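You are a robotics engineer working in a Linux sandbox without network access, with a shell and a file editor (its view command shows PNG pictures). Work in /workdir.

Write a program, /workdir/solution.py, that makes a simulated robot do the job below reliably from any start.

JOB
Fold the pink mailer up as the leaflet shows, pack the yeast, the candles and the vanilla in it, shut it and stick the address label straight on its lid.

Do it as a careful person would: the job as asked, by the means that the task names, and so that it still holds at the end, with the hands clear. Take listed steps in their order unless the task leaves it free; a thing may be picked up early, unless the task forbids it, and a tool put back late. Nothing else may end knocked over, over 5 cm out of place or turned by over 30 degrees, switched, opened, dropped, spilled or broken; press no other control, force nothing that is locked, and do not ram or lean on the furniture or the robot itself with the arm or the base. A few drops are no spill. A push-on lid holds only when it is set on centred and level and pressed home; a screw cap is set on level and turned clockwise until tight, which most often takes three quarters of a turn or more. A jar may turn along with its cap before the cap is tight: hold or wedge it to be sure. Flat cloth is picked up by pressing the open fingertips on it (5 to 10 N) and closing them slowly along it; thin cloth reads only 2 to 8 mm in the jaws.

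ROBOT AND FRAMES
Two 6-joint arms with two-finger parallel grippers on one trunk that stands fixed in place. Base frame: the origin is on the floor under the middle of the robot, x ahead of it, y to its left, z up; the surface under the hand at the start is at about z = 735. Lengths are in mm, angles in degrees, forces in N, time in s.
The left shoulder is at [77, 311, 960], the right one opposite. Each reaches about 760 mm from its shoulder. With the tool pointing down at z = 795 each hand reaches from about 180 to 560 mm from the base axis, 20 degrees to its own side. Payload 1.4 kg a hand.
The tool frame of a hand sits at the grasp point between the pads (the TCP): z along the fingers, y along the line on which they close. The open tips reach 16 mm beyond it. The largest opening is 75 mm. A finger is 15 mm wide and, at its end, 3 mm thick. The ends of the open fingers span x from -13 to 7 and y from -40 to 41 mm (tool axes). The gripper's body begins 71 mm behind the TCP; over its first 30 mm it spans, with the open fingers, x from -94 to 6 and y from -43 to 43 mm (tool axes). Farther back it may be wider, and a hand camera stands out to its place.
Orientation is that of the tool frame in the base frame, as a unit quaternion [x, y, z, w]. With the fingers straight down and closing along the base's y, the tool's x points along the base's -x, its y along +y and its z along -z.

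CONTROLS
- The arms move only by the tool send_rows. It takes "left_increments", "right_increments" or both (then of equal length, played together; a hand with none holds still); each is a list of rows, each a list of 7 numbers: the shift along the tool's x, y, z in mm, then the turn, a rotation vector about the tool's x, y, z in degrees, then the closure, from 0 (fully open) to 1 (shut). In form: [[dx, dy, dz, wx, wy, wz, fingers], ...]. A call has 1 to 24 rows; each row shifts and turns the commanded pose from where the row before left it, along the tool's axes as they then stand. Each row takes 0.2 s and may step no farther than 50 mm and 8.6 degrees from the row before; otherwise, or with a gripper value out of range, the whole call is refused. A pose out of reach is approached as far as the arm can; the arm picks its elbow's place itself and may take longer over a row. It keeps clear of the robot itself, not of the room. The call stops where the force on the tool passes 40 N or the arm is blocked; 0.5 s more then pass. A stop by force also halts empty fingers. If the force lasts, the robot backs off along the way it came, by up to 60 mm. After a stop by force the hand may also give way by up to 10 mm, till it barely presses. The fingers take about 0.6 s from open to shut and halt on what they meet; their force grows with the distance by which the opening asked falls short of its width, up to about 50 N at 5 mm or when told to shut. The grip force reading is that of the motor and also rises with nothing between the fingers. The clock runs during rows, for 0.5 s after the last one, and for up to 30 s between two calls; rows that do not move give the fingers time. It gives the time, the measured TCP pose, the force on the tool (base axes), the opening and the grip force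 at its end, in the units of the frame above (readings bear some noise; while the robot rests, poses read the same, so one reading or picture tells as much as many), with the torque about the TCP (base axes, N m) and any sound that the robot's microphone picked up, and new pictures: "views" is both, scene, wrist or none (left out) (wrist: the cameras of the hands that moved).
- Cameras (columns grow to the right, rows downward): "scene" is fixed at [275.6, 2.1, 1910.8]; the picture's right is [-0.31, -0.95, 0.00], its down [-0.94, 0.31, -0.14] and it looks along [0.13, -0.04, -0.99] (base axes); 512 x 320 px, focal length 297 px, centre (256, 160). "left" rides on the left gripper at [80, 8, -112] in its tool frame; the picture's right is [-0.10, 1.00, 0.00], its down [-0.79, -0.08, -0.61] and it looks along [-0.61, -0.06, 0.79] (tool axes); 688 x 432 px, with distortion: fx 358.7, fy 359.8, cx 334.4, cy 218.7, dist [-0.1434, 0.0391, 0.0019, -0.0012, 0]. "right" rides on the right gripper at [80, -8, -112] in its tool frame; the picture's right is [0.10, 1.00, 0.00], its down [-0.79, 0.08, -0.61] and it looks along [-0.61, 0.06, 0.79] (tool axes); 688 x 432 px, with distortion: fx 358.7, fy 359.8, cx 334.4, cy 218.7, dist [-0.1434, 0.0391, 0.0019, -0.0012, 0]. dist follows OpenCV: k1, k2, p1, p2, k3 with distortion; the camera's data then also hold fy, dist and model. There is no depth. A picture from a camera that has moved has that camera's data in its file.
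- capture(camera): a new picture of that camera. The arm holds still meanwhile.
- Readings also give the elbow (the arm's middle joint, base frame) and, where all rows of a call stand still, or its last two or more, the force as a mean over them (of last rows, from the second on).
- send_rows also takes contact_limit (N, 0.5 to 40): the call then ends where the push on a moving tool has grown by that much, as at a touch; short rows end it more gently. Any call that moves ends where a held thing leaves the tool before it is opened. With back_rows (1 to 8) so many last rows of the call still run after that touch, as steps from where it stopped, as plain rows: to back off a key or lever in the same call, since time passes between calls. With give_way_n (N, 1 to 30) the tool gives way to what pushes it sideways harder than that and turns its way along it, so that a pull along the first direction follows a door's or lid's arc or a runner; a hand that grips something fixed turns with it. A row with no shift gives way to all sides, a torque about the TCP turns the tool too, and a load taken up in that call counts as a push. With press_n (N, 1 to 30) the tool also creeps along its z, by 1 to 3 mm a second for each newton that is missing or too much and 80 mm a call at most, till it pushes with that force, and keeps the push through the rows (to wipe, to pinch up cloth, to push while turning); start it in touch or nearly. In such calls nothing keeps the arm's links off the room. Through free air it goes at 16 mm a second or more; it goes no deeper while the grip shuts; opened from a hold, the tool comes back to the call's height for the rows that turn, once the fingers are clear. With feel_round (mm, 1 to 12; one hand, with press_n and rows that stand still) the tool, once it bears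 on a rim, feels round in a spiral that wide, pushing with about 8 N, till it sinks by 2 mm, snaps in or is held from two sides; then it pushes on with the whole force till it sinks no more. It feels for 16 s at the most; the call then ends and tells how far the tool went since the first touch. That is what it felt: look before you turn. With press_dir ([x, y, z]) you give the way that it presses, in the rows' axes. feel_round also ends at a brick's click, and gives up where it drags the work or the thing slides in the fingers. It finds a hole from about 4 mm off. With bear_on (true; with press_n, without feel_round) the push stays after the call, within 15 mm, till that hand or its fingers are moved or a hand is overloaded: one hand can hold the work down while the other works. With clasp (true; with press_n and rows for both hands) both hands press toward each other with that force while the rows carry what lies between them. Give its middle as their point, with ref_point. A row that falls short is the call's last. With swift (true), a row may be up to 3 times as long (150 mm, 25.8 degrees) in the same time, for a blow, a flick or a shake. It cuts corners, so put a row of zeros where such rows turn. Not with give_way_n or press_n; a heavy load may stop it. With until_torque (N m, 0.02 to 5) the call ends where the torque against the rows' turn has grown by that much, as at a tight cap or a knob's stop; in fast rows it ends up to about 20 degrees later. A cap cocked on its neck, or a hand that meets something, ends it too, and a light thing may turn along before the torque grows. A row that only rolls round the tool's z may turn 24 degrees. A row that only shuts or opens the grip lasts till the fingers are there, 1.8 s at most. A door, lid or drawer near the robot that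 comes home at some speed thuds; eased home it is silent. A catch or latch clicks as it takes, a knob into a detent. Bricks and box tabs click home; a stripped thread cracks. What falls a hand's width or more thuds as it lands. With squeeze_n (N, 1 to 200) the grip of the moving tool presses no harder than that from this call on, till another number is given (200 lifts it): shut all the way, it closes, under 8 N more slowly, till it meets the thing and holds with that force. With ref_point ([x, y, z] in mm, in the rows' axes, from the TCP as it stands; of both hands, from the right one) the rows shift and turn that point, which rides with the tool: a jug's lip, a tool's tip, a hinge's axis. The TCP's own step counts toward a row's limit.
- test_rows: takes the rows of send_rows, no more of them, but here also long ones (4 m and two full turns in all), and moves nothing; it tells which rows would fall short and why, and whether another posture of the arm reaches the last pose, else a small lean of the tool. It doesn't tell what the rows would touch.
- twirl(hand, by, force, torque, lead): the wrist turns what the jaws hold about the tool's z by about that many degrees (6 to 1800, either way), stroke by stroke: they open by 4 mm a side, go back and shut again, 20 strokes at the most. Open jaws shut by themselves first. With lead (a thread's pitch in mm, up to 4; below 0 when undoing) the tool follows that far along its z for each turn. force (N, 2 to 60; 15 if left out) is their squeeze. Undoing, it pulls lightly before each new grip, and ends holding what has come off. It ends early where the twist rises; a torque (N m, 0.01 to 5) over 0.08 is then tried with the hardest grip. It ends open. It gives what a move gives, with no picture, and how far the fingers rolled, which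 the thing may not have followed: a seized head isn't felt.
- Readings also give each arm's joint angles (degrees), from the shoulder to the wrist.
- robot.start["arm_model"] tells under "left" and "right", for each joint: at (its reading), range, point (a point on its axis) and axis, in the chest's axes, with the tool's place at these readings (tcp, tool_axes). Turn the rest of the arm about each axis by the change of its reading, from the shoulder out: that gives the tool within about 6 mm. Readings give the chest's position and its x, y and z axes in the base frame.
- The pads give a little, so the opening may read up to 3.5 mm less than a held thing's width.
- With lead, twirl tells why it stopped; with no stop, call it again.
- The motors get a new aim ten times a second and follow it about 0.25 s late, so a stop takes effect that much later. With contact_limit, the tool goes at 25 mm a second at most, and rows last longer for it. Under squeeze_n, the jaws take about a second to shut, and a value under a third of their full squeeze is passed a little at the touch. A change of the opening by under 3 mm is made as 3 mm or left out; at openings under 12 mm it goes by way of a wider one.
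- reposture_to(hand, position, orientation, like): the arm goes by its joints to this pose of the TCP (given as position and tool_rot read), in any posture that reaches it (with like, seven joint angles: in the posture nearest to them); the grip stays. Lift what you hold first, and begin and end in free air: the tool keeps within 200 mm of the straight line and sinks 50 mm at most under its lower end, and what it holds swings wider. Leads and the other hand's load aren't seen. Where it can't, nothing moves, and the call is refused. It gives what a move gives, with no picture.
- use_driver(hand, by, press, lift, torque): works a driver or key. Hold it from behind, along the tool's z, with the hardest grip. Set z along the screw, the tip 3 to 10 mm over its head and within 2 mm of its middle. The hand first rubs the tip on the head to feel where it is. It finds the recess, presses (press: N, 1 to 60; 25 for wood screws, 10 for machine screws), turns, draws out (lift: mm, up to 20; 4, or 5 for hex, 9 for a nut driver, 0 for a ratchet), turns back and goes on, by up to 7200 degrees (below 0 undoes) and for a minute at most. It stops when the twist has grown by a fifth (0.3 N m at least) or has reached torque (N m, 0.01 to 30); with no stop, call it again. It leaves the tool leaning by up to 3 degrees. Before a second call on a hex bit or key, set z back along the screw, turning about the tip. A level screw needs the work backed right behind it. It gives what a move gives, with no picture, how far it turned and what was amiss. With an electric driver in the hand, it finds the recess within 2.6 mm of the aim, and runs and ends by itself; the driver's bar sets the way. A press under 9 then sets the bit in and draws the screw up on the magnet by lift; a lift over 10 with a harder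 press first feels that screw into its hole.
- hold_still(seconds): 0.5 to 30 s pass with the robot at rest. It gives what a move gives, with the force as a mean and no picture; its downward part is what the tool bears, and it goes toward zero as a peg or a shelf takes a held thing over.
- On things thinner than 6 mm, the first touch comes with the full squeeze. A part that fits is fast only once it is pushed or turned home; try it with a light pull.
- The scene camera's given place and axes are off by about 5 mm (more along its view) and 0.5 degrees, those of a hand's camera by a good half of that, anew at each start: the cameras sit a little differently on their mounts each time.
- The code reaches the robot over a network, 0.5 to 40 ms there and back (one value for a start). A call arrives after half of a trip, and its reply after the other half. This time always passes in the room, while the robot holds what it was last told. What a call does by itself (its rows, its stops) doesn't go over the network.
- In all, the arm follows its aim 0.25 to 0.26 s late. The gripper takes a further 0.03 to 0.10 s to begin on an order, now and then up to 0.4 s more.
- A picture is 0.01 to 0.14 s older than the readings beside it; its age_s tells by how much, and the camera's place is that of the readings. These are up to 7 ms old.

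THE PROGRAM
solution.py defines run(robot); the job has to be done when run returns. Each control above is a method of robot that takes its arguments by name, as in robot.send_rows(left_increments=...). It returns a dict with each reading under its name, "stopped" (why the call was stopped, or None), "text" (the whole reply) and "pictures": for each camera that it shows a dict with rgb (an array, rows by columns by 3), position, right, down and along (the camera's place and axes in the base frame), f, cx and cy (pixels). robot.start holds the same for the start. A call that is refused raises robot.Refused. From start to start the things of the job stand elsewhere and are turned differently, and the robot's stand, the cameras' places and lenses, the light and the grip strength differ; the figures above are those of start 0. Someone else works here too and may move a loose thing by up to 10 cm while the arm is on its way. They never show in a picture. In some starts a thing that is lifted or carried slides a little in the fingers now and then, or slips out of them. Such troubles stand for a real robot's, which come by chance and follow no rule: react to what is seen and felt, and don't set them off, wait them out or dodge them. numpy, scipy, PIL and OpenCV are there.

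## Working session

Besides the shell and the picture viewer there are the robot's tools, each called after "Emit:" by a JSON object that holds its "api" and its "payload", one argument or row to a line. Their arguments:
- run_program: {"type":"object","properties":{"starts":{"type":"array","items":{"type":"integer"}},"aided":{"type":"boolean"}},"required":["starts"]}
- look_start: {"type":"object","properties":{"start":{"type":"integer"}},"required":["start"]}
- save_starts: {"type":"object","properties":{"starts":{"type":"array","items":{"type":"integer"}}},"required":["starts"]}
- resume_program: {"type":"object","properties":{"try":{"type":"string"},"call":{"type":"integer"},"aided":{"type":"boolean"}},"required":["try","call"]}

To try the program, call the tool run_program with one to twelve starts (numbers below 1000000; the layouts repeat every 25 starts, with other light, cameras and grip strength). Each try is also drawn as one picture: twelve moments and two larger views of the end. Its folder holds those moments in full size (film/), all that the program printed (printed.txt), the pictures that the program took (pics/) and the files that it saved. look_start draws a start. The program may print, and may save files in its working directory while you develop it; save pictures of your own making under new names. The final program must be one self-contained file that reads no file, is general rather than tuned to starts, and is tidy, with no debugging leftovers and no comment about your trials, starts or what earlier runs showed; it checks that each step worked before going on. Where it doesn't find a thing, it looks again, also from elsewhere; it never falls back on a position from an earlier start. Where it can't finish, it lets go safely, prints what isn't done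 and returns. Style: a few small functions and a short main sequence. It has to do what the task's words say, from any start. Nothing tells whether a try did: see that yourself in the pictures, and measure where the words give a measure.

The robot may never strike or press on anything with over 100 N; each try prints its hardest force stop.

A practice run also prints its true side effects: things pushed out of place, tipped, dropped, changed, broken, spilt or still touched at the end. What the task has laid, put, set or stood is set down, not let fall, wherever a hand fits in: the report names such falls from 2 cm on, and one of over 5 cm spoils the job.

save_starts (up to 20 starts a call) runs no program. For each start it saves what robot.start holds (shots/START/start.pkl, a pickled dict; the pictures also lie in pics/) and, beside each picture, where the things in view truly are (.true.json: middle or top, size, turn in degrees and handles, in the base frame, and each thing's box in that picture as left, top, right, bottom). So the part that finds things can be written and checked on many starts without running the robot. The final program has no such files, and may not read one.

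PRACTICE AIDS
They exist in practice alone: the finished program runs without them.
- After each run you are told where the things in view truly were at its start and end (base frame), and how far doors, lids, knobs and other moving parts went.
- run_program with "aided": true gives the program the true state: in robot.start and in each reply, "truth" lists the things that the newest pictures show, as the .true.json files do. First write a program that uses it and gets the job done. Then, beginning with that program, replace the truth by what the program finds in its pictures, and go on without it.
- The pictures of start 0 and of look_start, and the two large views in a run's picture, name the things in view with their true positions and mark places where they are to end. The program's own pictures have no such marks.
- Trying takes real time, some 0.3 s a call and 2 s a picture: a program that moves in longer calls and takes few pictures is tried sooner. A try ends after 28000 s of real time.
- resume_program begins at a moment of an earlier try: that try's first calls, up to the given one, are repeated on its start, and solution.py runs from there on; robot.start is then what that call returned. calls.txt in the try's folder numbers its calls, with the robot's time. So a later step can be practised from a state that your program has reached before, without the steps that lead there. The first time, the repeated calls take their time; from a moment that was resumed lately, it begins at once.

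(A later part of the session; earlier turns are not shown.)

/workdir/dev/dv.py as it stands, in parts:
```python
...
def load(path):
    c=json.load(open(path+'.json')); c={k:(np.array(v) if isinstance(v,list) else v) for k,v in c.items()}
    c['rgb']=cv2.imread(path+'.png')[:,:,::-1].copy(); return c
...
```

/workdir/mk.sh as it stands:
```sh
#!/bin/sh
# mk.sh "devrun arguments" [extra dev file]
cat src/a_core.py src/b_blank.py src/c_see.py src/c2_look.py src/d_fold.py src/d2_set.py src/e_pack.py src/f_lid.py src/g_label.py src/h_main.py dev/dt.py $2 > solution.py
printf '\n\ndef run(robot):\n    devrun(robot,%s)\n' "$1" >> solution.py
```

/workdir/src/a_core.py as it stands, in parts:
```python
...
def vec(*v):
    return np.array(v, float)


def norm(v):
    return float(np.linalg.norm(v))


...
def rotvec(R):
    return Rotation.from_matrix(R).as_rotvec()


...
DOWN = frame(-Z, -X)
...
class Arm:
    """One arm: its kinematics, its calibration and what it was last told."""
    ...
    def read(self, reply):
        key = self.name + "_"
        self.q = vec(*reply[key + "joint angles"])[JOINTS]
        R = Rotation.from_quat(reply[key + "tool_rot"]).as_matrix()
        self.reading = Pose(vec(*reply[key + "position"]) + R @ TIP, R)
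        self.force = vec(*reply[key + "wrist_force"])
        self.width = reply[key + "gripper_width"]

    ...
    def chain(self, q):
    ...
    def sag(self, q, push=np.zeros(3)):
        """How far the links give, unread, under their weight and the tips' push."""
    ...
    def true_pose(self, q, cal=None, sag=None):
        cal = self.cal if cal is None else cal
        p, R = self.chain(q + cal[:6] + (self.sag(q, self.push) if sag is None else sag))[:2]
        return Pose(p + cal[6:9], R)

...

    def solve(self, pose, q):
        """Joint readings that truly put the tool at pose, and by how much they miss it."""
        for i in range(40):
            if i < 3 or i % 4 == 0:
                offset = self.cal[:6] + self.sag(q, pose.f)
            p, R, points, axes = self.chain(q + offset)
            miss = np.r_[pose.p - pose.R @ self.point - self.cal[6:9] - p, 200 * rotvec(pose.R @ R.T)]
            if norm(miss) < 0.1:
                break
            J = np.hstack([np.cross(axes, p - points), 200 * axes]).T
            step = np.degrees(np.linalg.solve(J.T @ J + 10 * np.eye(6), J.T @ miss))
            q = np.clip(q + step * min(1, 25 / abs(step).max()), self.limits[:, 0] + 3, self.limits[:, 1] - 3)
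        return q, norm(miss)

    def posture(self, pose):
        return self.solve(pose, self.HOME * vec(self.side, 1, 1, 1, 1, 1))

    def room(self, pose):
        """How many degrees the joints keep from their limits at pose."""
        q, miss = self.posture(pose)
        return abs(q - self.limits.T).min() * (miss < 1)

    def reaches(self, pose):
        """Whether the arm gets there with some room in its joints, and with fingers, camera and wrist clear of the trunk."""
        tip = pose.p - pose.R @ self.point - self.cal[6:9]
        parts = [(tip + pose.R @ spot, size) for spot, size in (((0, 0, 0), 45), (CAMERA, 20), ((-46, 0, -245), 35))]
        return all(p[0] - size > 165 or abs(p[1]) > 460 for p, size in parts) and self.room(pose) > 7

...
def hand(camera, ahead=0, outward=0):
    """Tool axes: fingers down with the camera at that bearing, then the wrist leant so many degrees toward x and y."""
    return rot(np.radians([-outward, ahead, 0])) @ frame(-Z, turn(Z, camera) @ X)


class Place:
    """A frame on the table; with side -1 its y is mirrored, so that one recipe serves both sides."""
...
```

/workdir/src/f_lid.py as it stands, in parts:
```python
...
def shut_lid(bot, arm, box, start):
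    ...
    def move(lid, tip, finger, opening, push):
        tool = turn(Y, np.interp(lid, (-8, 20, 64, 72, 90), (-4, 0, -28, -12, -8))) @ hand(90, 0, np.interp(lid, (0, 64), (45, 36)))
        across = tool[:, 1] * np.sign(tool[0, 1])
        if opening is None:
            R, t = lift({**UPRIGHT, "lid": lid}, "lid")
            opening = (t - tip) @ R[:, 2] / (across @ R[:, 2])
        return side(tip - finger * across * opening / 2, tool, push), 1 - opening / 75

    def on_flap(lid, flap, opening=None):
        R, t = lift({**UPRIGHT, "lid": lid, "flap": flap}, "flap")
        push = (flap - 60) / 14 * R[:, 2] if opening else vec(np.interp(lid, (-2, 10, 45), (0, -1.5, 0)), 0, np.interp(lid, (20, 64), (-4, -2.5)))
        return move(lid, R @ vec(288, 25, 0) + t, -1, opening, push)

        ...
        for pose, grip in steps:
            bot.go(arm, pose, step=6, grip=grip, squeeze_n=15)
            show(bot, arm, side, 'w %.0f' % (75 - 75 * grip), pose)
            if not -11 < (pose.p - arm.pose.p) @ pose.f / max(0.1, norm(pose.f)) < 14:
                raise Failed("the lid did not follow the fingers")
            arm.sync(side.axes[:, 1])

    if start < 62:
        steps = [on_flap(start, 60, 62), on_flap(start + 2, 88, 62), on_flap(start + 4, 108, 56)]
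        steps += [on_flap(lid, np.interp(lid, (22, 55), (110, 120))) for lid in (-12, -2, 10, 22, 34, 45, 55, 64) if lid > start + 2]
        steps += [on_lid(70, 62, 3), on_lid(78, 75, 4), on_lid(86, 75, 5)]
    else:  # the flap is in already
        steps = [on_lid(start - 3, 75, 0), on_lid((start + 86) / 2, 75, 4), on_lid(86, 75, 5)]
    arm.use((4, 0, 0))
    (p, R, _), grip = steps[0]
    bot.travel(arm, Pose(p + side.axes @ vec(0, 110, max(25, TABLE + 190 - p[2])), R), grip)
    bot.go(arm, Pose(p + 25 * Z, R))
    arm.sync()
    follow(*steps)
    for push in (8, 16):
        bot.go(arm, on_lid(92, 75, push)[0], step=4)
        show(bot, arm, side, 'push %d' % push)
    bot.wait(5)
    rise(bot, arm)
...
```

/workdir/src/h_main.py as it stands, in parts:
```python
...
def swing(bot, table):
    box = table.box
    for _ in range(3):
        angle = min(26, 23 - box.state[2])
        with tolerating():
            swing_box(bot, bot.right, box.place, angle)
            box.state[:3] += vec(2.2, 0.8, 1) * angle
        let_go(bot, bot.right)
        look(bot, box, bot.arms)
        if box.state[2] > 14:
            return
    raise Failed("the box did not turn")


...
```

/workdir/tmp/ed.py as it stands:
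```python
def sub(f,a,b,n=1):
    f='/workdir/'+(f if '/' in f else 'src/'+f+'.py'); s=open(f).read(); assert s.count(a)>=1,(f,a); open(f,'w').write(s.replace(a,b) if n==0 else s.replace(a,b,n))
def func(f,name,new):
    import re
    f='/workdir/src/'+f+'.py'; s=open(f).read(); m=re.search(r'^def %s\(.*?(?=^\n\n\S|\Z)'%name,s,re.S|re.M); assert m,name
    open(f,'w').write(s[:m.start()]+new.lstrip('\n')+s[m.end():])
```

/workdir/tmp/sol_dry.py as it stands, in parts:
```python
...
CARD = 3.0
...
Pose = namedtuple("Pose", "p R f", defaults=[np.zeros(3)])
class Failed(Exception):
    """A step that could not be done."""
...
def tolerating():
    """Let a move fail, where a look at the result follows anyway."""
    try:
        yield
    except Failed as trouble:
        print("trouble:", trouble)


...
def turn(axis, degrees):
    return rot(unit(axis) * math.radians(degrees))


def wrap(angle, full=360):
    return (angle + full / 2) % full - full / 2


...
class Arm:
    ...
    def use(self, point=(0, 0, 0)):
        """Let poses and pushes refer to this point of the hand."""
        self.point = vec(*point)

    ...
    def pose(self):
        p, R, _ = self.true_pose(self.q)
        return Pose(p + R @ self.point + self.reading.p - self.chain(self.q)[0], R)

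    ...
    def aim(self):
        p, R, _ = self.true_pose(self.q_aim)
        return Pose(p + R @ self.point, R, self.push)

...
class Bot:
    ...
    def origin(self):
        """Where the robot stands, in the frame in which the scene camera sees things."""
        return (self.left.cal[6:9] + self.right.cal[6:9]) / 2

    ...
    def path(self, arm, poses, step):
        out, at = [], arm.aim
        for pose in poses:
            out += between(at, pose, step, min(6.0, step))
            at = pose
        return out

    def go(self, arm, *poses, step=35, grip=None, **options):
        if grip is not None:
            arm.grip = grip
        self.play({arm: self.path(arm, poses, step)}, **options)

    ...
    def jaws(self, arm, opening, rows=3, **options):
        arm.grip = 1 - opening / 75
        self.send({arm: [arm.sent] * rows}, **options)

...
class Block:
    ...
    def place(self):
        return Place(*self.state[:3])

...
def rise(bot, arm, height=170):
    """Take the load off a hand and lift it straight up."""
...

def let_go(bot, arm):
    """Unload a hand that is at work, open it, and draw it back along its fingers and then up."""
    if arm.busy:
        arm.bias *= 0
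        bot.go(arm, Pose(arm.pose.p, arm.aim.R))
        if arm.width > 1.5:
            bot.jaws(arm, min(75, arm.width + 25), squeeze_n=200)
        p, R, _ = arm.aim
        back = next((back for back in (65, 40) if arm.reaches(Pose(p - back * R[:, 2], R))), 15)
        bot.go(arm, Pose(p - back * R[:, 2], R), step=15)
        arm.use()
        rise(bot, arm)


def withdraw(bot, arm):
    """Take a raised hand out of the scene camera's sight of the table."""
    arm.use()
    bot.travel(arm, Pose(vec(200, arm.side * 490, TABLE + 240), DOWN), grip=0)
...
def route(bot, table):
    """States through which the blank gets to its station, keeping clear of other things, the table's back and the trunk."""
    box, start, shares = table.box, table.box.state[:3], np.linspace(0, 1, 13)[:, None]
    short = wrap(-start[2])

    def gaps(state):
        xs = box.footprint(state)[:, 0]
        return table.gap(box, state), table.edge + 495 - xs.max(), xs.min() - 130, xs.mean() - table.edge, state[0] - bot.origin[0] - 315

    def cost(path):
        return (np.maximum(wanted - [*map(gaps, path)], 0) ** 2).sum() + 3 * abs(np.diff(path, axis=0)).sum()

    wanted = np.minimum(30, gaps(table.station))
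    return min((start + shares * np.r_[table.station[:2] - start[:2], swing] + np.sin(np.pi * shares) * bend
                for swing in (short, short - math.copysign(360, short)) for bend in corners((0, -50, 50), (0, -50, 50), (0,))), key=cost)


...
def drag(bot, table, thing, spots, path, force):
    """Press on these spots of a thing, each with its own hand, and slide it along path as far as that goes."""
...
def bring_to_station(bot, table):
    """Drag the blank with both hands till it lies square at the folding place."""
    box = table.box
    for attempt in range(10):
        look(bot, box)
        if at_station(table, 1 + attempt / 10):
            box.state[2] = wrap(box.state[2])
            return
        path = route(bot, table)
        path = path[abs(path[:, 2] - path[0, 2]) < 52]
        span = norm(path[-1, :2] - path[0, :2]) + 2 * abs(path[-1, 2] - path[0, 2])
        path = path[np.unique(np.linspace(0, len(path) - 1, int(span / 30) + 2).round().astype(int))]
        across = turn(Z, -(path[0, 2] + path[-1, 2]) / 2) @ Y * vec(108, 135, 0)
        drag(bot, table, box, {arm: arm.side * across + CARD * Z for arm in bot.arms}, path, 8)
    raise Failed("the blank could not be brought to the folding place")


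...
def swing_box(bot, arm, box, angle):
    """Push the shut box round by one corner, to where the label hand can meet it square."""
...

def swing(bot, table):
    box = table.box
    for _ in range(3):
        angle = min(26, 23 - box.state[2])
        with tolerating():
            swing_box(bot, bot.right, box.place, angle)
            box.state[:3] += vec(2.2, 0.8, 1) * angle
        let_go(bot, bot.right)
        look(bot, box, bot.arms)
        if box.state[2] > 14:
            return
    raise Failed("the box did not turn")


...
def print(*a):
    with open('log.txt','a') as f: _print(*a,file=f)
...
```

```bash
cd /workdir && python3 - <<'E'
exec(open('tmp/ed.py').read())
sub('f_lid','''        steps = [on_flap(start, 60, 62), on_flap(start + 2, 88, 62), on_flap(start + 4, 108, 56)]
        steps += [on_flap(lid, np.interp(lid, (22, 55), (110, 120))) for lid in (-12, -2, 10, 22, 34, 45, 55, 64) if lid > start + 2]
''','''        steps = [on_flap(min(start + give, max(start, 45)), flap, 66) for give, flap in ((0, 60), (11, 76), (18, 92), (19, 108))]
        steps += [on_flap(lid, np.interp(lid, (22, 55), (110, 118))) for lid in (10, 22, 34, 45, 55, 64) if lid > min(start + 17, 50)]
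''')
sub('f_lid','vec(288, 25, 0)','vec(291, 25, 0)')
sub('f_lid',"np.interp(lid, (-2, 10, 45), (0, -1.5, 0))","np.interp(lid, (10, 45), (-1, 0))")
sub('f_lid',"(flap - 60) / 14","(flap - 60) / 15")
func('f_lid','swing_box','')
s=open('src/f_lid.py').read() if 0 else None
E
grep -n "swing_box" src/*.py
```

```text
src/g_label.py:6:def swing_box(bot, arm, box, angle):
src/h_main.py:132:            swing_box(bot, bot.right, box.place, angle)Traceback (most recent call last):
  File "<stdin>", line 10, in <module>
  File "<string>", line 5, in func
AssertionError: swing_box
```

```bash
cd /workdir && python3 - <<'E'
exec(open('tmp/ed.py').read())
import re
s=open('src/g_label.py').read(); s=re.sub(r'def swing_box.*?\n\n\n','',s,1,re.S); open('src/g_label.py','w').write(s)
sub('d2_set','short = wrap(-start[2])','short = wrap(table.station[2] - start[2])')
sub('d2_set','''        across = turn(Z, -(path[0, 2] + path[-1, 2]) / 2) @ Y * vec(108, 135, 0)
        drag(bot, table, box, {arm: arm.side * across + CARD * Z for arm in bot.arms}, path, 8)
    raise Failed("the blank could not be brought to the folding place")''','''        size = vec(40, 70, 70) if box["lid"] > 80 else vec(108, 135, CARD)
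        across = turn(Z, -(path[0, 2] + path[-1, 2]) / 2) @ Y
        drag(bot, table, box, {arm: (arm.side * across + Z) * size for arm in bot.arms}, path, 8)
    raise Failed("the mailer could not be brought to its working place")''')
sub('d2_set','Drag the blank with both hands till it lies square at the folding place.','Drag the flat blank or the shut box with both hands till it lies at its station.')
func('h_main','swing','''
def swing(bot, table):
    """Turn the shut box so that the label hand can meet it square."""
    table.station = vec(bot.origin[0] + 455, table.station[1] + 15, 23)
    bring_to_station(bot, table)
''')
func('c2_look','let_go','''
def let_go(bot, arm):
    """Unload a hand that is at work, open it, and draw it back along its fingers and then up."""
    for aside in (0, 12, 25):
        if arm.busy:
            arm.bias *= 0
            with tolerating():
                bot.go(arm, Pose(arm.pose.p + aside * vec(1, 0.5 * arm.side, 0), arm.aim.R))
            if arm.width > 1.5:
                bot.jaws(arm, min(75, arm.width + 25), squeeze_n=200)
            p, R, _ = arm.aim
            ways = [Pose(p - back * R[:, 2], R) for back in (65, 40, 15)]
            with tolerating():
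                bot.go(arm, next(filter(arm.reaches, ways), Pose(p + 5 * Z, R)), step=15)
                arm.use()
                rise(bot, arm)
''')
E
sh mk.sh ""; cp solution.py tmp/sol_dry.py; (CAL=1 python3 dev/dry2.py 18 22 6 > tmp/d1.txt 2>&1 &) ; CAL=2 python3 dev/dry2.py 21 8 5; sleep 6; cat tmp/d1.txt;  sh mk.sh "truth=True,resume='081_start6'"
```

```text
## 21 t=1149 calls 717 pics 122 edge 308 station [394.1  14.7   0. ] views 10 11 10 10
   raise the front wall/stroke l keepout 152
## 8 t=1146 calls 717 pics 120 edge 248 station [367.1 -15.4   0. ] views 8 11 10 10
   
## 5 t=1134 calls 699 pics 120 edge 248 station [384.4 -40.6   0. ] views 10 10 10 10
   
## 18 t=1156 calls 717 pics 122 edge 208 station [368.   29.1   0. ] views 10 10 10 11
   raise the front wall/stroke l keepout 136; lock the left wall/seat l keepout 160; lock the right wall/stroke feeder 8; bend the flap/bend_flap l J5 3; bend the flap/rise l J5 3
## 22 t=1149 calls 710 pics 117 edge 196 station [356.  -39.5   0. ] views 7 10 9 10
   
## 6 t=1147 calls 712 pics 118 edge 244 station [380.1 -41.5   0. ] views 7 10 10 10
   <stdin>:3: DeprecationWarning: 'count' is passed as positional argument
```

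Emit:
{"api": "resume_program", "payload": {
  "try": "081_start6",
  "call": 825,
  "aided": true
}}

```text
start 6: the program ran to its end; ended at 1390 s after 85 calls; force stops 0; side effects: none; picture: runs/083_start6/film.png
truly, at the start (base frame, mm): pink mailer middle [383.0, -192.0, 736.0], turned -83.0 degrees; yeast middle [295.0, 108.0, 745.0], turned 147.0 degrees; pink mailer inside top [387.0, -192.0, 738.0], turned -83.0 degrees; candles middle [421.0, 176.0, 744.0], turned -90.0 degrees; vanilla middle [507.0, 62.0, 744.0], turned -38.0 degrees; address label middle [539.0, -505.0, 810.0], turned -95.0 degrees; pink mailer front wall middle [288.0, -204.0, 736.0], turned to 0.0 degrees (shut 90.0, open 0.0); pink mailer right front ear middle [305.0, -326.0, 736.0], turned to -0.0 degrees (shut 90.0, open 0.0); pink mailer right outer wall middle [400.0, -324.0, 736.0], turned to 0.0 degrees (shut 90.0, open 0.0); pink mailer left front ear middle [274.0, -83.0, 736.0], turned to -0.0 degrees (shut 90.0, open 0.0); pink mailer back wall middle [478.0, -180.0, 736.0], turned to -0.0 degrees (shut 90.0, open 0.0); pink mailer left outer wall middle [366.0, -60.0, 736.0], turned to 0.0 degrees (shut 90.0, open 0.0); pink mailer right wall top middle [405.0, -362.0, 736.0], turned to 0.0 degrees (shut 90.0, open 0.0); pink mailer right back ear middle [492.0, -302.0, 736.0], turned to 0.0 degrees (shut 90.0, open 0.0); pink mailer left wall top middle [362.0, -23.0, 736.0], turned to 0.0 degrees (shut 90.0, open 0.0); pink mailer right inner wall middle [409.0, -399.0, 736.0], turned to 0.0 degrees (shut 90.0, open 0.0)
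truly, at the end (base frame, mm): pink mailer middle [302.0, 5.0, 736.0], turned -97.0 degrees; yeast middle [327.0, 60.0, 748.0], turned -102.0 degrees; candles middle [310.0, -57.0, 747.0], turned -96.0 degrees; vanilla middle [319.0, 0.0, 747.0], turned -98.0 degrees; address label middle [539.0, -505.0, 810.0], turned -95.0 degrees; pink mailer right lid wing middle [310.0, -88.0, 858.0], turned to 80.0 degrees (shut 90.0, open 0.0); pink mailer right wall top middle [290.0, -89.0, 805.0], turned to 91.4 degrees (shut 90.0, open 0.0); pink mailer right outer wall middle [289.0, -92.0, 771.0], turned to 89.6 degrees (shut 90.0, open 0.0); pink mailer right inner wall middle [290.0, -85.0, 771.0], turned to 88.0 degrees (shut 90.0, open 0.0); pink mailer left lid wing middle [333.0, 87.0, 858.0], turned to 94.8 degrees (shut 90.0, open 0.0); pink mailer left wall top middle [314.0, 100.0, 806.0], turned to 89.1 degrees (shut 90.0, open 0.0); pink mailer tuck flap middle [301.0, 6.0, 921.0], turned to 76.2 degrees (shut 90.0, open 0.0); pink mailer lid middle [347.0, 0.0, 864.0], turned to 13.5 degrees (shut 90.0, open 0.0); pink mailer left front ear middle [280.0, 104.0, 770.0], turned to 89.5 degrees (shut 90.0, open 0.0); pink mailer left outer wall middle [315.0, 103.0, 771.0], turned to 89.6 degrees (shut 90.0, open 0.0); pink mailer left inner wall middle [314.0, 96.0, 772.0], turned to 90.3 degrees (shut 90.0, open 0.0)
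truly, parts that move: pink mailer front wall turns from 90 (shut) to 0 (open) degrees: 0 at the start, 0 to 89.7 on the way, 89.7 at the end; pink mailer right front ear turns from 90 (shut) to 0 (open) degrees: -0 at the start, -0 to -0 on the way, -0 at the end; pink mailer right outer wall turns from 90 (shut) to 0 (open) degrees: 0 at the start, 0 to 89.6 on the way, 89.6 at the end; pink mailer left front ear turns from 90 (shut) to 0 (open) degrees: -0 at the start, -0 to 89.5 on the way, 89.5 at the end; pink mailer back wall turns from 90 (shut) to 0 (open) degrees: -0 at the start, -0 to 91.1 on the way, 91 at the end; pink mailer left outer wall turns from 90 (shut) to 0 (open) degrees: 0 at the start, 0 to 89.6 on the way, 89.6 at the end; pink mailer right wall top turns from 90 (shut) to 0 (open) degrees: 0 at the start, 0 to 91.6 on the way, 91.4 at the end; pink mailer right back ear turns from 90 (shut) to 0 (open) degrees: 0 at the start, 0 to 89.6 on the way, 89.6 at the end
FAILED shut the lid the fold stays at 14 degrees
```

```bash
cd /workdir && cut -c1-175 runs/083_start6/log.txt
```

```text
resume shut the lid 1287.6 1287.6
== shut the lid  resume call 825  t=1288
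  #827 w 66 r tip 99,28,217 err 3,3,-1 F 4,-1,2 w 65.7 M415,-45 y0 t0 flap=67 lid=-15 wL=95 wR=93
  #828 w 66 r tip 60,29,202 err -3,4,-3 F 2,0,2 w 65.7 M415,-45 y0 t0 flap=87 lid=-5 wL=95 wR=93
  #829 w 66 r tip 48,30,187 err 2,5,0 F 2,-1,3 w 65.7 M415,-45 y0 t0 flap=100 wL=95 wR=93
  #830 w 66 r tip 45,34,165 err -1,9,-9 F -2,0,0 w 66.0 M415,-45 y0 t0 flap=69 lid=-8 wL=95 wR=93
  #831 w 43 r tip 23,34,165 err -1,9,-1 F 5,-2,1 w 55.8 M402,-46 y-1 t0 flap=64 lid=-2 wL=95 wR=93
  #832 TEXT stopped in row 4 (right hand): the held thing left the tool; the commanded pose is now the measured one
  #833 w 45 r tip 13,34,163 err 6,9,11 F 3,1,2 w 45.3 M390,-43 y-2 t0 flap=49 wL=95 wR=93
  #834 w 46 r tip 0,31,152 err 6,6,16 F 2,3,7 w 46.5 M388,-41 y-2 t0 flap=51 lid=7 wL=95 wR=93
trouble: the lid did not follow the fingers
  #835 TEXT stopped in row 2 (right hand): the held thing left the tool; the commanded pose is now the measured one
#846 look29 [380.2 -41.5  -2.9] off [ 1.1 -1.1  0. ] F=90 B=91 flap=53(+15) eLF=90 eLB=90 wL=95 Lo=90(+3) Lt=89 Li=90 eRF=90 eRB=90 wR=93(-5) Ro=90(+4) Rt=92 Ri=88 
  #849 w 66 r tip 61,26,213 err 2,1,-0 F 3,0,1 w 66.0 M379,-40 y-3 t0 flap=62 wL=95 wR=93
  #850 w 66 r tip 30,26,191 err -1,1,-0 F 4,-1,2 w 66.0 M379,-40 y-3 t0 flap=81 lid=10 wL=95 wR=93
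  #851 w 66 r tip 17,27,171 err -1,2,1 F 1,1,2 w 66.0 M379,-40 y-3 t0 flap=101 lid=9 wL=95 wR=93
  #852 w 66 r tip 31,31,151 err 9,6,-7 F -1,0,1 w 66.0 M379,-40 y-3 t0 flap=67 lid=2 wL=95 wR=93
  #853 w 45 r tip 2,32,152 err -5,7,-1 F 4,-0,2 w 55.2 M346,-38 y-4 t0 flap=64 lid=-2 wL=95 wR=93
  #854 w 46 r tip -4,30,147 err 2,5,10 F 2,2,8 w 53.6 M346,-36 y-4 t0 flap=66 lid=4 wL=95 wR=93
  #855 w 47 r tip 4,23,142 err 19,-2,22 F -0,4,12 w 53.6 M348,-28 y-5 t0 flap=76 lid=5 wL=95 wR=93
trouble: the lid did not follow the fingers
#866 look30 [349.8 -25.2  -4.4] off [ 1.7 -0.7 -0.5] F=90(+5) B=91 lid=2 flap=67(-13) eLF=90(-3) eLB=90(-3) wL=95 Lo=90(+3) Lt=89 Li=90 eRF=90 eRB=90 wR=93(-7) Ro=90(+3) Rt=92
  #869 w 66 r tip 54,27,210 err 2,2,-1 F -0,-0,0 w 66.0 M348,-24 y-4 t0 flap=67 lid=2 wL=95 wR=93
  #870 w 66 r tip 26,26,189 err 1,1,2 F 3,-1,2 w 66.0 M348,-24 y-4 t0 flap=80 lid=13 wL=95 wR=93
  #871 w 66 r tip 14,28,163 err 1,3,-3 F 0,-0,3 w 66.3 M348,-24 y-4 t0 flap=98 lid=7 wL=95 wR=93
  #872 w 66 r tip 23,30,151 err 5,5,-3 F -1,1,-0 w 66.0 M348,-24 y-4 t0 flap=67 lid=3 wL=95 wR=93
  #873 w 45 r tip 7,29,153 err -0,4,0 F 2,-0,3 w 57.4 M324,-23 y-6 t0 flap=68 wL=95 wR=93
  #874 w 46 r tip -2,28,148 err 4,3,12 F 1,2,5 w 56.4 M323,-22 y-6 t0 flap=69 lid=6 wL=95 wR=93
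  #875 w 47 r tip -5,15,138 err 10,-10,18 F -0,2,9 w 56.1 M326,-10 y-6 t0 flap=72 lid=13 wL=95 wR=93
trouble: the lid did not follow the fingers
#886 look31 [324.1  -8.7  -8.3] off [ 2.  -1.2 -0.4] F=90 B=91 lid=2 flap=67 eLF=90 eLB=90(-6) wL=95 Lo=90 Lt=89 Li=90 eRF=90 eRB=90 wR=93(-4) Ro=90(+4) Rt=92 Ri=88 
  #889 w 66 r tip 53,26,210 err 1,1,-0 F -0,-0,0 w 65.7 M322,-8 y-8 t0 flap=67 lid=2 wL=95 wR=93
  #890 w 66 r tip 26,25,190 err 2,-0,3 F 2,-1,1 w 65.7 M322,-8 y-8 t0 flap=79 lid=12 wL=95 wR=93
  #891 w 66 r tip 15,27,162 err 2,2,-4 F 0,0,2 w 66.0 M322,-8 y-8 t0 flap=98 lid=7 wL=95 wR=93
  #892 w 66 r tip 21,27,153 err 4,2,-2 F 1,-1,2 w 65.7 M322,-8 y-8 t0 flap=97 lid=5 wL=95 wR=93
  #893 w 45 r tip 7,29,153 err -1,4,1 F 3,-0,2 w 62.3 M301,-9 y-8 t0 flap=102 wL=95 wR=92
  #894 w 46 r tip -3,25,143 err 3,0,6 F 1,-0,3 w 60.5 M298,-4 y-9 t0 flap=109 lid=7 wL=95 wR=92
  #895 w 47 r tip -10,24,120 err 5,-1,0 F 1,-0,5 w 52.4 M295,-1 y-9 t0 flap=126 lid=16 wL=95 wR=92
  #896 w 48 r tip -13,23,115 err 6,-2,10 F -1,5,11 w 50.5 M295,0 y-9 t0 flap=129 lid=22 wL=95 wR=92
  #897 w 50 r tip -12,13,108 err 11,-12,17 F -3,5,17 w 50.5 M302,7 y-9 t1 flap=129 lid=33 wL=95 wR=92
trouble: the lid did not follow the fingers
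  #898 TEXT stopped in row 2 (right hand): the held thing left the tool; the commanded pose is now the measured one
#909 look32 [301.8   9.2  -7.3] off [ 0.7 -0.2 -0.4] F=90(+4) B=91 lid=14 flap=76(-5) eLF=90 eLB=90(-7) wL=95 Lo=90 Lt=89 Li=90 eRF=90 eRB=90(-6) wR=80(+9) Ro=90 Rt=91 Ri=88 
FAILED shut the lid #909 the fold stays at 14 degrees ['step'] M301,9 y-7 t0 flap=76 lid=14 wL=95 wR=80
```

```bash
cd /workdir && cat dev/geo.py | head -70; cat > tmp/r1.py <<'E'
import pickle,numpy as np
exec(open('/workdir/src/a_core.py').read()); exec(open('/workdir/src/b_blank.py').read())
st=pickle.load(open('/workdir/shots/6/start.pkl','rb')); a=Arm('right',st)
for bx,by in((410,-45),(410,0),(385,-20),(430,-20)):
  side=Place(bx,by,0,-1)
  for name,p in(('start',(95,25,205)),('mid',(40,25,175)),('end',(-25,25,92))):
    o=[]
    for lean in(35,45,55,65,75):
        ok=[pt for pt in range(-70,71,5) if a.reaches(side(p,turn(Y,pt)@hand(90,0,lean)))]
        o.append('%d:%s'%(lean,(ok[0],ok[-1]) if ok else None))
    print(bx,by,name,*o)
E
python3 tmp/r1.py
```

```text
import sys,pickle
exec(open('/workdir/src/a_core.py').read()+open('/workdir/src/b_blank.py').read())
np.set_printoptions(precision=1,suppress=True,linewidth=200)
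ST=pickle.load(open('/workdir/shots/17/start.pkl','rb'))
ARMS={1:Arm('left',ST),-1:Arm('right',ST)}
def cloud(w,side=1):
    P=[]
    for z in np.r_[0,2,5,np.arange(9,73,5)]:
        xs=np.interp(z,(0,21,44,57,63),(-6,-25,-50,-70,-96)); t=np.interp(z,(0,20,40,60),(3,8,17,26))
        for x in np.linspace(6,xs,int((6-xs)/9)+2):
            for s in(1,-1): P+=[(x,s*w/2,-z),(x,s*(w/2+t),-z)]
    n=len(P)
    for x in np.linspace(-90,6,9):
        for y in np.linspace(-45,45,8): P+=[(x,y,-74),(x,y,-95)]
    for z in range(100,230,12):
        for a in np.arange(12)*np.pi/6: P.append((-44+30*np.cos(a),30*np.sin(a),-z))
    for x in range(-10,70,8): P+=[(x,8*side+d,-135+e) for d,e in((7,0),(-7,0),(0,7),(0,-7))]
    for d in np.random.RandomState(0).randn(40,3): P.append(vec(82,8*side,-130)+16*unit(d))
    return np.array(P)-[2,0,0]
_C={}
def handpts(pose,w,side=1):
    if (w,side) not in _C: _C[w,side]=cloud(w,side)
    return pose.p+_C[w,side]@pose.R.T
SPH=np.array([unit(d) for d in np.random.RandomState(1).randn(24,3)])
def armpts(arm,q):
    p,R,pts,ax=arm.chain(q); w=p+R@vec(-46,0,-245)
    C=[(w,38),((w+pts[3])/2,38)]+[(pts[3]+(pts[2]-pts[3])*s,40) for s in np.linspace(0,1,7)]
    return np.vstack([c+r*SPH for c,r in C])
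def pdist(P,folds,name):
    R,t=lift(folds,name); L=(P-t)@R; O=np.array(PANELS[name][3]); A=O; B=np.roll(O,-1,0); E=B-A
    D=L[:,None,:2]-A[None]; s=np.clip((D*E).sum(2)/(E*E).sum(1),0,1); d=np.linalg.norm(D-s[...,None]*E,axis=2).min(1)
    cr=E[:,0]*D[...,1]-E[:,1]*D[...,0]; inside=(cr<=0).all(1)|(cr>=0).all(1)
    return np.hypot(np.where(inside,0,d),np.maximum(abs(L[:,2]-1.5)-1.5,0))
def ik(side,pose):
    arm=ARMS[side]; best=None
    for seed in(vec(side*20,20,85,70,90,0),vec(side*20,20,85,20,90,90),vec(side*20,20,85,20,90,-90)):
        q,m=arm.solve(pose,seed)
        if best is None or m<best[1]: best=q,m
        if m<1: break
    q,m=best; marg=np.minimum(q-arm.limits[:,0],arm.limits[:,1]-q)
    return q,m,marg
def report(tag,side,p,R,w,folds,base=(420,-30),skip=(),other=None,show=True,tipfree=10):
    """p,R in the mirrored frame of the arm `side`; folds are given for side=+1 as the working side"""
    pose=Pose(vec(*p),R); P=handpts(pose,w); pl=Place(*base,0,side); q,m,marg=ik(side,pl(p,R))
    P=np.vstack([P,pl.local(armpts(ARMS[side],q))]); far=np.linalg.norm((P-pose.p)[:,None]-np.outer([w/2,-w/2],R[:,1]),axis=2).min(1)>tipfree
    d={n:pdist(P[far],folds,n).min() for n in PANELS if n not in skip}; d['table']=P[far,2].min()
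    if other is not None:
        from scipy.spatial import cKDTree
        d['other']=cKDTree(other).query(P)[0].min()
    near=sorted(d.items(),key=lambda kv:kv[1])[:3]; wr=pl(p,R).p+pl(p,R).R@vec(-46,0,-245)
    if show: print(tag,'miss %.0f'%m,'q',q.round().astype(int),'marg %d@%d'%(marg.min(),marg.argmin()),'wrist',wr.round().astype(int),' '.join('%s:%.0f'%(k if isinstance(k,str) else k[0]+'+-'[k[1]<0],v) for k,v in near))
    return m,marg,d,P
def grip(folds,name,spot,az,cam,tilt=0):
    """tip at flat spot, fingers pointing along flat azimuth az, camera 90*cam further"""
    z=turn(Z,az)@X; R0=frame(z,turn(Z,90*cam)@z); R,t=lift(folds,name); return R@vec(*spot,1.5)+t,R@R0@turn(X,tilt)
def az(a): return (math.cos(math.radians(a)),math.sin(math.radians(a)))
def clear(p,R,w,folds,names,tipfree=12,tip=0):
    P=handpts(Pose(vec(*p),R),w); P=P[np.linalg.norm(P-p-tip*R[:,1],axis=1)>tipfree]
    return [pdist(P,folds,n).min() for n in names]+[P[:,2].min()]
def contact(folds,name,spot,off=5):
    R,t=lift(folds,name); return R@vec(*spot,1.5-off)+t, R@Z
def feasible(p,R,bases):
    worst=99
    for side,b in bases:
        q,m,marg=ik(side,Place(*b,0,side)(p,R)); worst=min(worst,marg.min() if m<1 else -m)
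    return worst
def touch(folds,name,spot,R,w=0,tip=0):
    """tip position at which the hand just touches the panel's outer face; also the flat contact point"""
    Rp,t=lift(folds,name); p=Rp@vec(*spot,0)+t; L=(handpts(Pose(p-tip*R[:,1],R),w)-t)@Rp
    O=np.array(PANELS[name][3]); E=np.roll(O,-1,0)-O; D=L[:,None,:2]-O[None]; cr=E[:,0]*D[...,1]-E[:,1]*D[...,0]
410 -45 start 35:(-70, 0) 45:(-70, 5) 55:(-70, 10) 65:(-70, 20) 75:(-70, 30)
410 -45 mid 35:(-70, 15) 45:(-70, 20) 55:(-70, 25) 65:(-70, 35) 75:(-70, 45)
410 -45 end 35:(-50, 35) 45:(-55, 40) 55:(-55, 45) 65:(-50, 55) 75:(-45, 50)
410 0 start 35:(-70, 0) 45:(-70, 5) 55:(-70, 15) 65:(-70, 25) 75:(-70, 45)
410 0 mid 35:(-70, 15) 45:(-70, 20) 55:(-70, 30) 65:(-70, 40) 75:(-70, 50)
410 0 end 35:(-50, 35) 45:(-60, 40) 55:(-55, 50) 65:(-50, 65) 75:(-45, 50)
385 -20 start 35:(-70, 5) 45:(-70, 10) 55:(-70, 20) 65:(-70, 30) 75:(-70, 50)
385 -20 mid 35:(-70, 20) 45:(-70, 25) 55:(-70, 35) 65:(-70, 45) 75:(-70, 50)
385 -20 end 35:(-40, 40) 45:(-50, 45) 55:(-50, 55) 65:(-45, 65) 75:(-40, 50)
430 -20 start 35:(-70, -5) 45:(-70, 0) 55:(-70, 10) 65:(-70, 15) 75:(-70, 35)
430 -20 mid 35:(-70, 10) 45:(-70, 15) 55:(-70, 25) 65:(-70, 35) 75:(-70, 50)
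430 -20 end 35:(-60, 30) 45:(-60, 35) 55:(-55, 45) 65:(-55, 55) 75:(-50, 50)
```

```bash
cd /workdir && python3 - <<'E'
exec(open('tmp/ed.py').read())
sub('f_lid','''        steps = [on_flap(min(start + give, max(start, 45)), flap, 66) for give, flap in ((0, 60), (11, 76), (18, 92), (19, 108))]
        steps += [on_flap(lid, np.interp(lid, (22, 55), (110, 118))) for lid in (10, 22, 34, 45, 55, 64) if lid > min(start + 17, 50)]
''','''        caging = ((0, 60, 70), (10, 76, 60), (17, 90, 53), (21, 102, 44))
        steps = [on_flap(min(start + give, max(start, 45)), flap, opening) for give, flap, opening in caging]
        steps += [on_flap(lid, np.interp(lid, (22, 55), (108, 117))) for lid in (22, 34, 45, 55, 64) if lid > min(start + 24, 50)]
''')
sub('f_lid','''turn(Y, np.interp(lid, (-8, 20, 64, 72, 90), (-4, 0, -28, -12, -8))) @ hand(90, 0, np.interp(lid, (0, 64), (45, 36)))''','''turn(Y, np.interp(lid, (-15, 5, 25, 64, 72, 90), (14, 20, 0, -28, -12, -8))) @ hand(90, 0, np.interp(lid, (5, 45, 64), (65, 45, 36)))''')
sub('f_lid',"(flap - 60) / 15","(flap - 60) / 18")
sub('f_lid',"np.interp(lid, (20, 64), (-4, -2.5))","np.interp(lid, (20, 64), (-3, -2.5))")
sub('f_lid','vec(291, 25, 0)','vec(289, 25, 0)')
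E
sh mk.sh "truth=True,resume='081_start6'"
```

```text
(no output)
```

Emit:
{"api": "resume_program", "payload": {
  "try": "081_start6",
  "call": 825,
  "aided": true
}}

```text
start 6: the program ran to its end; ended at 1304 s after 28 calls; force stops 0; side effects: none; picture: runs/084_start6/film.png
truly, at the start (base frame, mm): pink mailer middle [383.0, -192.0, 736.0], turned -83.0 degrees; yeast middle [295.0, 108.0, 745.0], turned 147.0 degrees; pink mailer inside top [387.0, -192.0, 738.0], turned -83.0 degrees; candles middle [421.0, 176.0, 744.0], turned -90.0 degrees; vanilla middle [507.0, 62.0, 744.0], turned -38.0 degrees; address label middle [539.0, -505.0, 810.0], turned -95.0 degrees; pink mailer front wall middle [288.0, -204.0, 736.0], turned to 0.0 degrees (shut 90.0, open 0.0); pink mailer right front ear middle [305.0, -326.0, 736.0], turned to -0.0 degrees (shut 90.0, open 0.0); pink mailer right outer wall middle [400.0, -324.0, 736.0], turned to 0.0 degrees (shut 90.0, open 0.0); pink mailer left front ear middle [274.0, -83.0, 736.0], turned to -0.0 degrees (shut 90.0, open 0.0); pink mailer back wall middle [478.0, -180.0, 736.0], turned to -0.0 degrees (shut 90.0, open 0.0); pink mailer left outer wall middle [366.0, -60.0, 736.0], turned to 0.0 degrees (shut 90.0, open 0.0); pink mailer right wall top middle [405.0, -362.0, 736.0], turned to 0.0 degrees (shut 90.0, open 0.0); pink mailer right back ear middle [492.0, -302.0, 736.0], turned to 0.0 degrees (shut 90.0, open 0.0); pink mailer left wall top middle [362.0, -23.0, 736.0], turned to 0.0 degrees (shut 90.0, open 0.0); pink mailer right inner wall middle [409.0, -399.0, 736.0], turned to 0.0 degrees (shut 90.0, open 0.0)
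truly, at the end (base frame, mm): pink mailer middle [416.0, -50.0, 736.0], turned -90.0 degrees; yeast middle [427.0, 2.0, 748.0], turned -94.0 degrees; pink mailer inside top [420.0, -50.0, 738.0], turned -90.0 degrees; candles middle [429.0, -109.0, 747.0], turned -87.0 degrees; vanilla middle [430.0, -56.0, 747.0], turned -90.0 degrees; address label middle [539.0, -505.0, 810.0], turned -95.0 degrees; pink mailer left wall top middle [416.0, 45.0, 806.0], turned to 89.4 degrees (shut 90.0, open 0.0); pink mailer right wall top middle [417.0, -145.0, 805.0], turned to 91.6 degrees (shut 90.0, open 0.0); pink mailer left lid wing middle [468.0, 35.0, 871.0], turned to 95.1 degrees (shut 90.0, open 0.0); pink mailer right lid wing middle [469.0, -136.0, 871.0], turned to 92.8 degrees (shut 90.0, open 0.0); pink mailer left outer wall middle [416.0, 48.0, 771.0], turned to 89.6 degrees (shut 90.0, open 0.0); pink mailer right outer wall middle [417.0, -149.0, 771.0], turned to 89.6 degrees (shut 90.0, open 0.0); pink mailer left inner wall middle [416.0, 41.0, 772.0], turned to 90.0 degrees (shut 90.0, open 0.0); pink mailer right inner wall middle [417.0, -142.0, 771.0], turned to 87.8 degrees (shut 90.0, open 0.0); pink mailer left back ear middle [450.0, 45.0, 770.0], turned to 89.6 degrees (shut 90.0, open 0.0); pink mailer right back ear middle [451.0, -145.0, 770.0], turned to 89.6 degrees (shut 90.0, open 0.0)
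truly, parts that move: pink mailer front wall turns from 90 (shut) to 0 (open) degrees: 0 at the start, 0 to 0 on the way, 0 at the end; pink mailer right front ear turns from 90 (shut) to 0 (open) degrees: -0 at the start, -0 to -0 on the way, -0 at the end; pink mailer right outer wall turns from 90 (shut) to 0 (open) degrees: 0 at the start, 0 to 89.6 on the way, 89.6 at the end; pink mailer left front ear turns from 90 (shut) to 0 (open) degrees: -0 at the start, -0 to -0 on the way, -0 at the end; pink mailer back wall turns from 90 (shut) to 0 (open) degrees: -0 at the start, -0 to -0 on the way, -0 at the end; pink mailer left outer wall turns from 90 (shut) to 0 (open) degrees: 0 at the start, 0 to 89.6 on the way, 89.6 at the end; pink mailer right wall top turns from 90 (shut) to 0 (open) degrees: 0 at the start, 0 to 91.6 on the way, 91.6 at the end; pink mailer right back ear turns from 90 (shut) to 0 (open) degrees: 0 at the start, 0 to 89.6 on the way, 89.6 at the end
FAILED shut the lid the fold stays at -15 degrees
```

```bash
cd /workdir && cut -c1-175 runs/084_start6/log.txt
```

```text
resume shut the lid 1287.6 1287.6
== shut the lid  resume call 825  t=1288
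trouble: the right hand does not reach [ 513. -181.  966.]
#831 look29 [417.  -47.3   0.3] off [ 1.9 -1.9  0.2] F=90 B=90 lid=-15(-3) flap=66(-6) eLF=90 eLB=90(-5) wL=95 Lo=90(+3) Lt=89 Li=90 eRF=90 eRB=90 wR=93 Ro=90(+4) Rt=92 Ri=88 
trouble: the right hand does not reach [ 514. -180.  966.]
#838 look30 [417.2 -45.6   0.4] off [ 2.1 -0.2  0.3] F=90 B=90 lid=-15(-3) flap=66(-5) eLF=90 eLB=90 wL=95(+3) Lo=90(+3) Lt=89 Li=90 eRF=90 eRB=90 wR=93 Ro=90(+3) Rt=92 Ri=88 
trouble: the right hand does not reach [ 514. -180.  966.]
#845 look31 [417.4 -45.7   0.4] off [ 2.3 -0.3  0.3] F=90 B=90 lid=-15 flap=66(-3) eLF=90 eLB=90 wL=95(+3) Lo=90(+3) Lt=89 Li=90 eRF=90 eRB=90 wR=93 Ro=90(+3) Rt=92 Ri=88 
trouble: the right hand does not reach [ 514. -180.  966.]
#852 look32 [417.5 -45.9   0.4] off [ 2.3 -0.5  0.3] F=90 B=90 lid=-15 flap=66(-4) eLF=90 eLB=90 wL=95(+3) Lo=90(+3) Lt=89 Li=90 eRF=90 eRB=90 wR=93 Ro=90(+3) Rt=92 Ri=88 
FAILED shut the lid #852 the fold stays at -15 degrees ['step'] M415,-45 y0 t0 wL=95 wR=93
```

```bash
cd /workdir && python3 - <<'E'
exec(open('tmp/ed.py').read())
s=open('src/a_core.py').read()
i=s.index("    def solve(self"); j=s.index("    def posture(")
s=s[:i]+'''    def solve(self, pose, q):
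        """Joint readings that truly put the tool at pose, and by how much they miss it. At a joint's end the tool's lean gives way."""
        low, high = self.limits.T + [[3], [-3]]
        for i in range(40):
            if i < 3 or i % 4 == 0:
                offset = self.cal[:6] + self.sag(q, pose.f)
            p, R, points, axes = self.chain(q + offset)
            p = p + R @ self.point
            free = np.ones(6, bool)
            for lever in (200, 15):
                miss = np.r_[pose.p - self.cal[6:9] - p, lever * rotvec(pose.R @ R.T)]
                J = np.hstack([np.cross(axes, p - points), lever * axes]).T * free
                step = np.degrees(np.linalg.solve(J.T @ J + 10 * np.eye(6), J.T @ miss))
                free = np.where(step < 0, q > low, q < high)
                if free.all() or i < 12:
                    break
            if norm(miss) < 0.1 or abs(step).max() < 0.003:
                break
            q = np.clip(q + step * min(1, 25 / abs(step).max()), low, high)
        return q, norm(miss)

'''+s[j:]
open('src/a_core.py','w').write(s)
sub('f_lid','vec(0, 110, max(25','vec(0, 80, max(30')
E
cat > tmp/r2.py <<'E'
import pickle,numpy as np,time
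np.set_printoptions(precision=1,suppress=True)
exec(open('/workdir/src/a_core.py').read()); exec(open('/workdir/src/b_blank.py').read())
st=pickle.load(open('/workdir/shots/6/start.pkl','rb')); a=Arm('right',st); side=Place(415,-45,0,-1); print(a.limits.T)
for pt in range(10,50,4):
    P=side((98,135,230),turn(Y,pt)@hand(90,0,65)); t=time.time(); q,m=a.posture(P); T=a.true_pose(q)
    print(pt,q,'%.1f'%m,T.p-P.p,np.degrees(rotvec(T.R@P.R.T)),'%.3f'%(time.time()-t))
for x in range(600,800,25):
    P=Pose(vec(x,-100,760),DOWN); q,m=a.posture(P); T=a.true_pose(q)
    print(x,q,'%.1f'%m,T.p-P.p,np.degrees(rotvec(T.R@P.R.T)))
E
python3 tmp/r2.py; sh mk.sh "truth=True,resume='081_start6'"
```

```text
[[-148.  -88.   13.  -88.    2. -118.]
 [ 173.  118.  175.   88.  178.  118.]]
10 [ -3.2  46.1  52.9  85.   25.  -86.9] 1.3 [-0.  0. -0.] [-0.6 -2.4 -4.5] 0.006
14 [ -3.3  46.7  52.   85.   24.8 -83.1] 1.8 [-0.  0. -0.] [-0.7 -3.2 -6.1] 0.006
18 [ -3.4  47.3  51.2  85.   24.6 -79.4] 2.3 [-0.1  0.1 -0. ] [-0.9 -4.  -7.8] 0.006
22 [ -3.5  48.   50.4  85.   24.2 -75.7] 2.8 [-0.   0.1 -0. ] [-1.1 -4.8 -9.4] 0.007
26 [ -3.6  48.7  49.6  85.   23.7 -72. ] 3.3 [-0.1  0.1 -0.1] [ -1.3  -5.5 -11. ] 0.007
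30 [ -3.8  49.4  48.9  85.   23.2 -68.4] 3.7 [-0.1  0.1 -0.1] [ -1.4  -6.1 -12.7] 0.007
34 [ -4.1  50.1  48.3  85.   22.5 -64.8] 4.2 [-0.1  0.1 -0.1] [ -1.6  -6.7 -14.3] 0.007
38 [ -4.3  50.8  47.7  85.   21.8 -61.2] 4.6 [-0.1  0.1 -0.1] [ -1.8  -7.1 -15.9] 0.009
42 [ -4.5  51.6  47.2  85.   21.  -57.7] 5.0 [-0.1  0.1 -0.1] [ -2.1  -7.5 -17.5] 0.007
46 [ -4.8  52.3  46.8  85.   20.1 -54.1] 5.4 [-0.1  0.1 -0.1] [ -2.3  -7.7 -19. ] 0.010
600 [18.8 81.6 16.  62.1 90.1 19.9] 5.0 [-0.3 -0.1 -0. ] [  6.2 -17.9  -1.1]
625 [18.1 82.1 16.  56.2 90.1 19.4] 6.3 [-0.4 -0.1 -0. ] [  7.6 -22.9  -1.4]
650 [  3.1 115.   16.   85.    5.  115. ] 164.6 [-134.4   10.6  -85.3] [  20.5  105.9 -111.1]
675 [  3.3 115.   16.   85.    5.  115. ] 186.2 [-160.    11.7  -85.3] [  20.4  105.9 -111. ]
700 [  3.4 115.   16.   85.    5.  115. ] 208.6 [-185.5   12.8  -85.3] [  20.3  105.9 -110.9]
725 [  3.5 115.   16.   85.    5.  115. ] 231.5 [-211.    13.8  -85.3] [  20.1  105.9 -110.8]
750 [  3.6 115.   16.   85.    5.  115. ] 254.9 [-236.4   14.6  -85.3] [  20.   105.8 -110.7]
775 [ -0.5 115.   16.   85.    5.  115. ] 265.2 [-247.   -18.7  -85.3] [  24.2  106.5 -113.4]
```

Emit:
{"api": "resume_program", "payload": {
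  "try": "081_start6",
  "call": 825,
  "aided": true
}}

```text
start 6: the program ran to its end; ended at 1543 s after 155 calls; force stops 0; side effects: none; picture: runs/085_start6/film.png
truly, at the start (base frame, mm): pink mailer middle [383.0, -192.0, 736.0], turned -83.0 degrees; yeast middle [295.0, 108.0, 745.0], turned 147.0 degrees; pink mailer inside top [387.0, -192.0, 738.0], turned -83.0 degrees; candles middle [421.0, 176.0, 744.0], turned -90.0 degrees; vanilla middle [507.0, 62.0, 744.0], turned -38.0 degrees; address label middle [539.0, -505.0, 810.0], turned -95.0 degrees; pink mailer front wall middle [288.0, -204.0, 736.0], turned to 0.0 degrees (shut 90.0, open 0.0); pink mailer right front ear middle [305.0, -326.0, 736.0], turned to -0.0 degrees (shut 90.0, open 0.0); pink mailer right outer wall middle [400.0, -324.0, 736.0], turned to 0.0 degrees (shut 90.0, open 0.0); pink mailer left front ear middle [274.0, -83.0, 736.0], turned to -0.0 degrees (shut 90.0, open 0.0); pink mailer back wall middle [478.0, -180.0, 736.0], turned to -0.0 degrees (shut 90.0, open 0.0); pink mailer left outer wall middle [366.0, -60.0, 736.0], turned to 0.0 degrees (shut 90.0, open 0.0); pink mailer right wall top middle [405.0, -362.0, 736.0], turned to 0.0 degrees (shut 90.0, open 0.0); pink mailer right back ear middle [492.0, -302.0, 736.0], turned to 0.0 degrees (shut 90.0, open 0.0); pink mailer left wall top middle [362.0, -23.0, 736.0], turned to 0.0 degrees (shut 90.0, open 0.0); pink mailer right inner wall middle [409.0, -399.0, 736.0], turned to 0.0 degrees (shut 90.0, open 0.0)
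truly, at the end (base frame, mm): pink mailer middle [459.0, -32.0, 736.0], turned -64.0 degrees; address label middle [473.0, -52.0, 805.0], turned -66.0 degrees; pink mailer right wall top middle [501.0, -118.0, 805.0], turned to 91.4 degrees (shut 90.0, open 0.0); pink mailer right outer wall middle [502.0, -121.0, 771.0], turned to 89.6 degrees (shut 90.0, open 0.0); pink mailer right lid wing middle [498.0, -109.0, 777.0], turned to 92.6 degrees (shut 90.0, open 0.0); pink mailer right inner wall middle [499.0, -114.0, 771.0], turned to 88.0 degrees (shut 90.0, open 0.0); pink mailer left wall top middle [417.0, 53.0, 806.0], turned to 89.2 degrees (shut 90.0, open 0.0); pink mailer lid middle [459.0, -32.0, 803.0], turned to 91.1 degrees (shut 90.0, open 0.0); pink mailer left outer wall middle [416.0, 56.0, 771.0], turned to 89.6 degrees (shut 90.0, open 0.0); pink mailer left inner wall middle [419.0, 50.0, 772.0], turned to 90.2 degrees (shut 90.0, open 0.0); pink mailer left lid wing middle [422.0, 45.0, 777.0], turned to 92.8 degrees (shut 90.0, open 0.0); pink mailer front wall middle [403.0, -60.0, 771.0], turned to 89.3 degrees (shut 90.0, open 0.0); pink mailer tuck flap middle [406.0, -58.0, 770.0], turned to 88.5 degrees (shut 90.0, open 0.0); pink mailer back wall middle [514.0, -6.0, 771.0], turned to 91.1 degrees (shut 90.0, open 0.0); label feeder middle [579.0, -508.0, 772.0], turned -95.0 degrees; mailer leaflet middle [831.0, -166.0, 868.0], turned -88.0 degrees
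truly, parts that move: pink mailer front wall turns from 90 (shut) to 0 (open) degrees: 0 at the start, 0 to 89.7 on the way, 89.3 at the end; pink mailer right front ear turns from 90 (shut) to 0 (open) degrees: -0 at the start, -0 to 89.5 on the way, 89.5 at the end; pink mailer right outer wall turns from 90 (shut) to 0 (open) degrees: 0 at the start, 0 to 89.6 on the way, 89.6 at the end; pink mailer left front ear turns from 90 (shut) to 0 (open) degrees: -0 at the start, -0 to -0 on the way, -0 at the end; pink mailer back wall turns from 90 (shut) to 0 (open) degrees: -0 at the start, -0 to 91.1 on the way, 91.1 at the end; pink mailer left outer wall turns from 90 (shut) to 0 (open) degrees: 0 at the start, 0 to 89.6 on the way, 89.6 at the end; pink mailer right wall top turns from 90 (shut) to 0 (open) degrees: 0 at the start, 0 to 91.6 on the way, 91.4 at the end; pink mailer right back ear turns from 90 (shut) to 0 (open) degrees: 0 at the start, 0 to 89.6 on the way, 89.6 at the end
```

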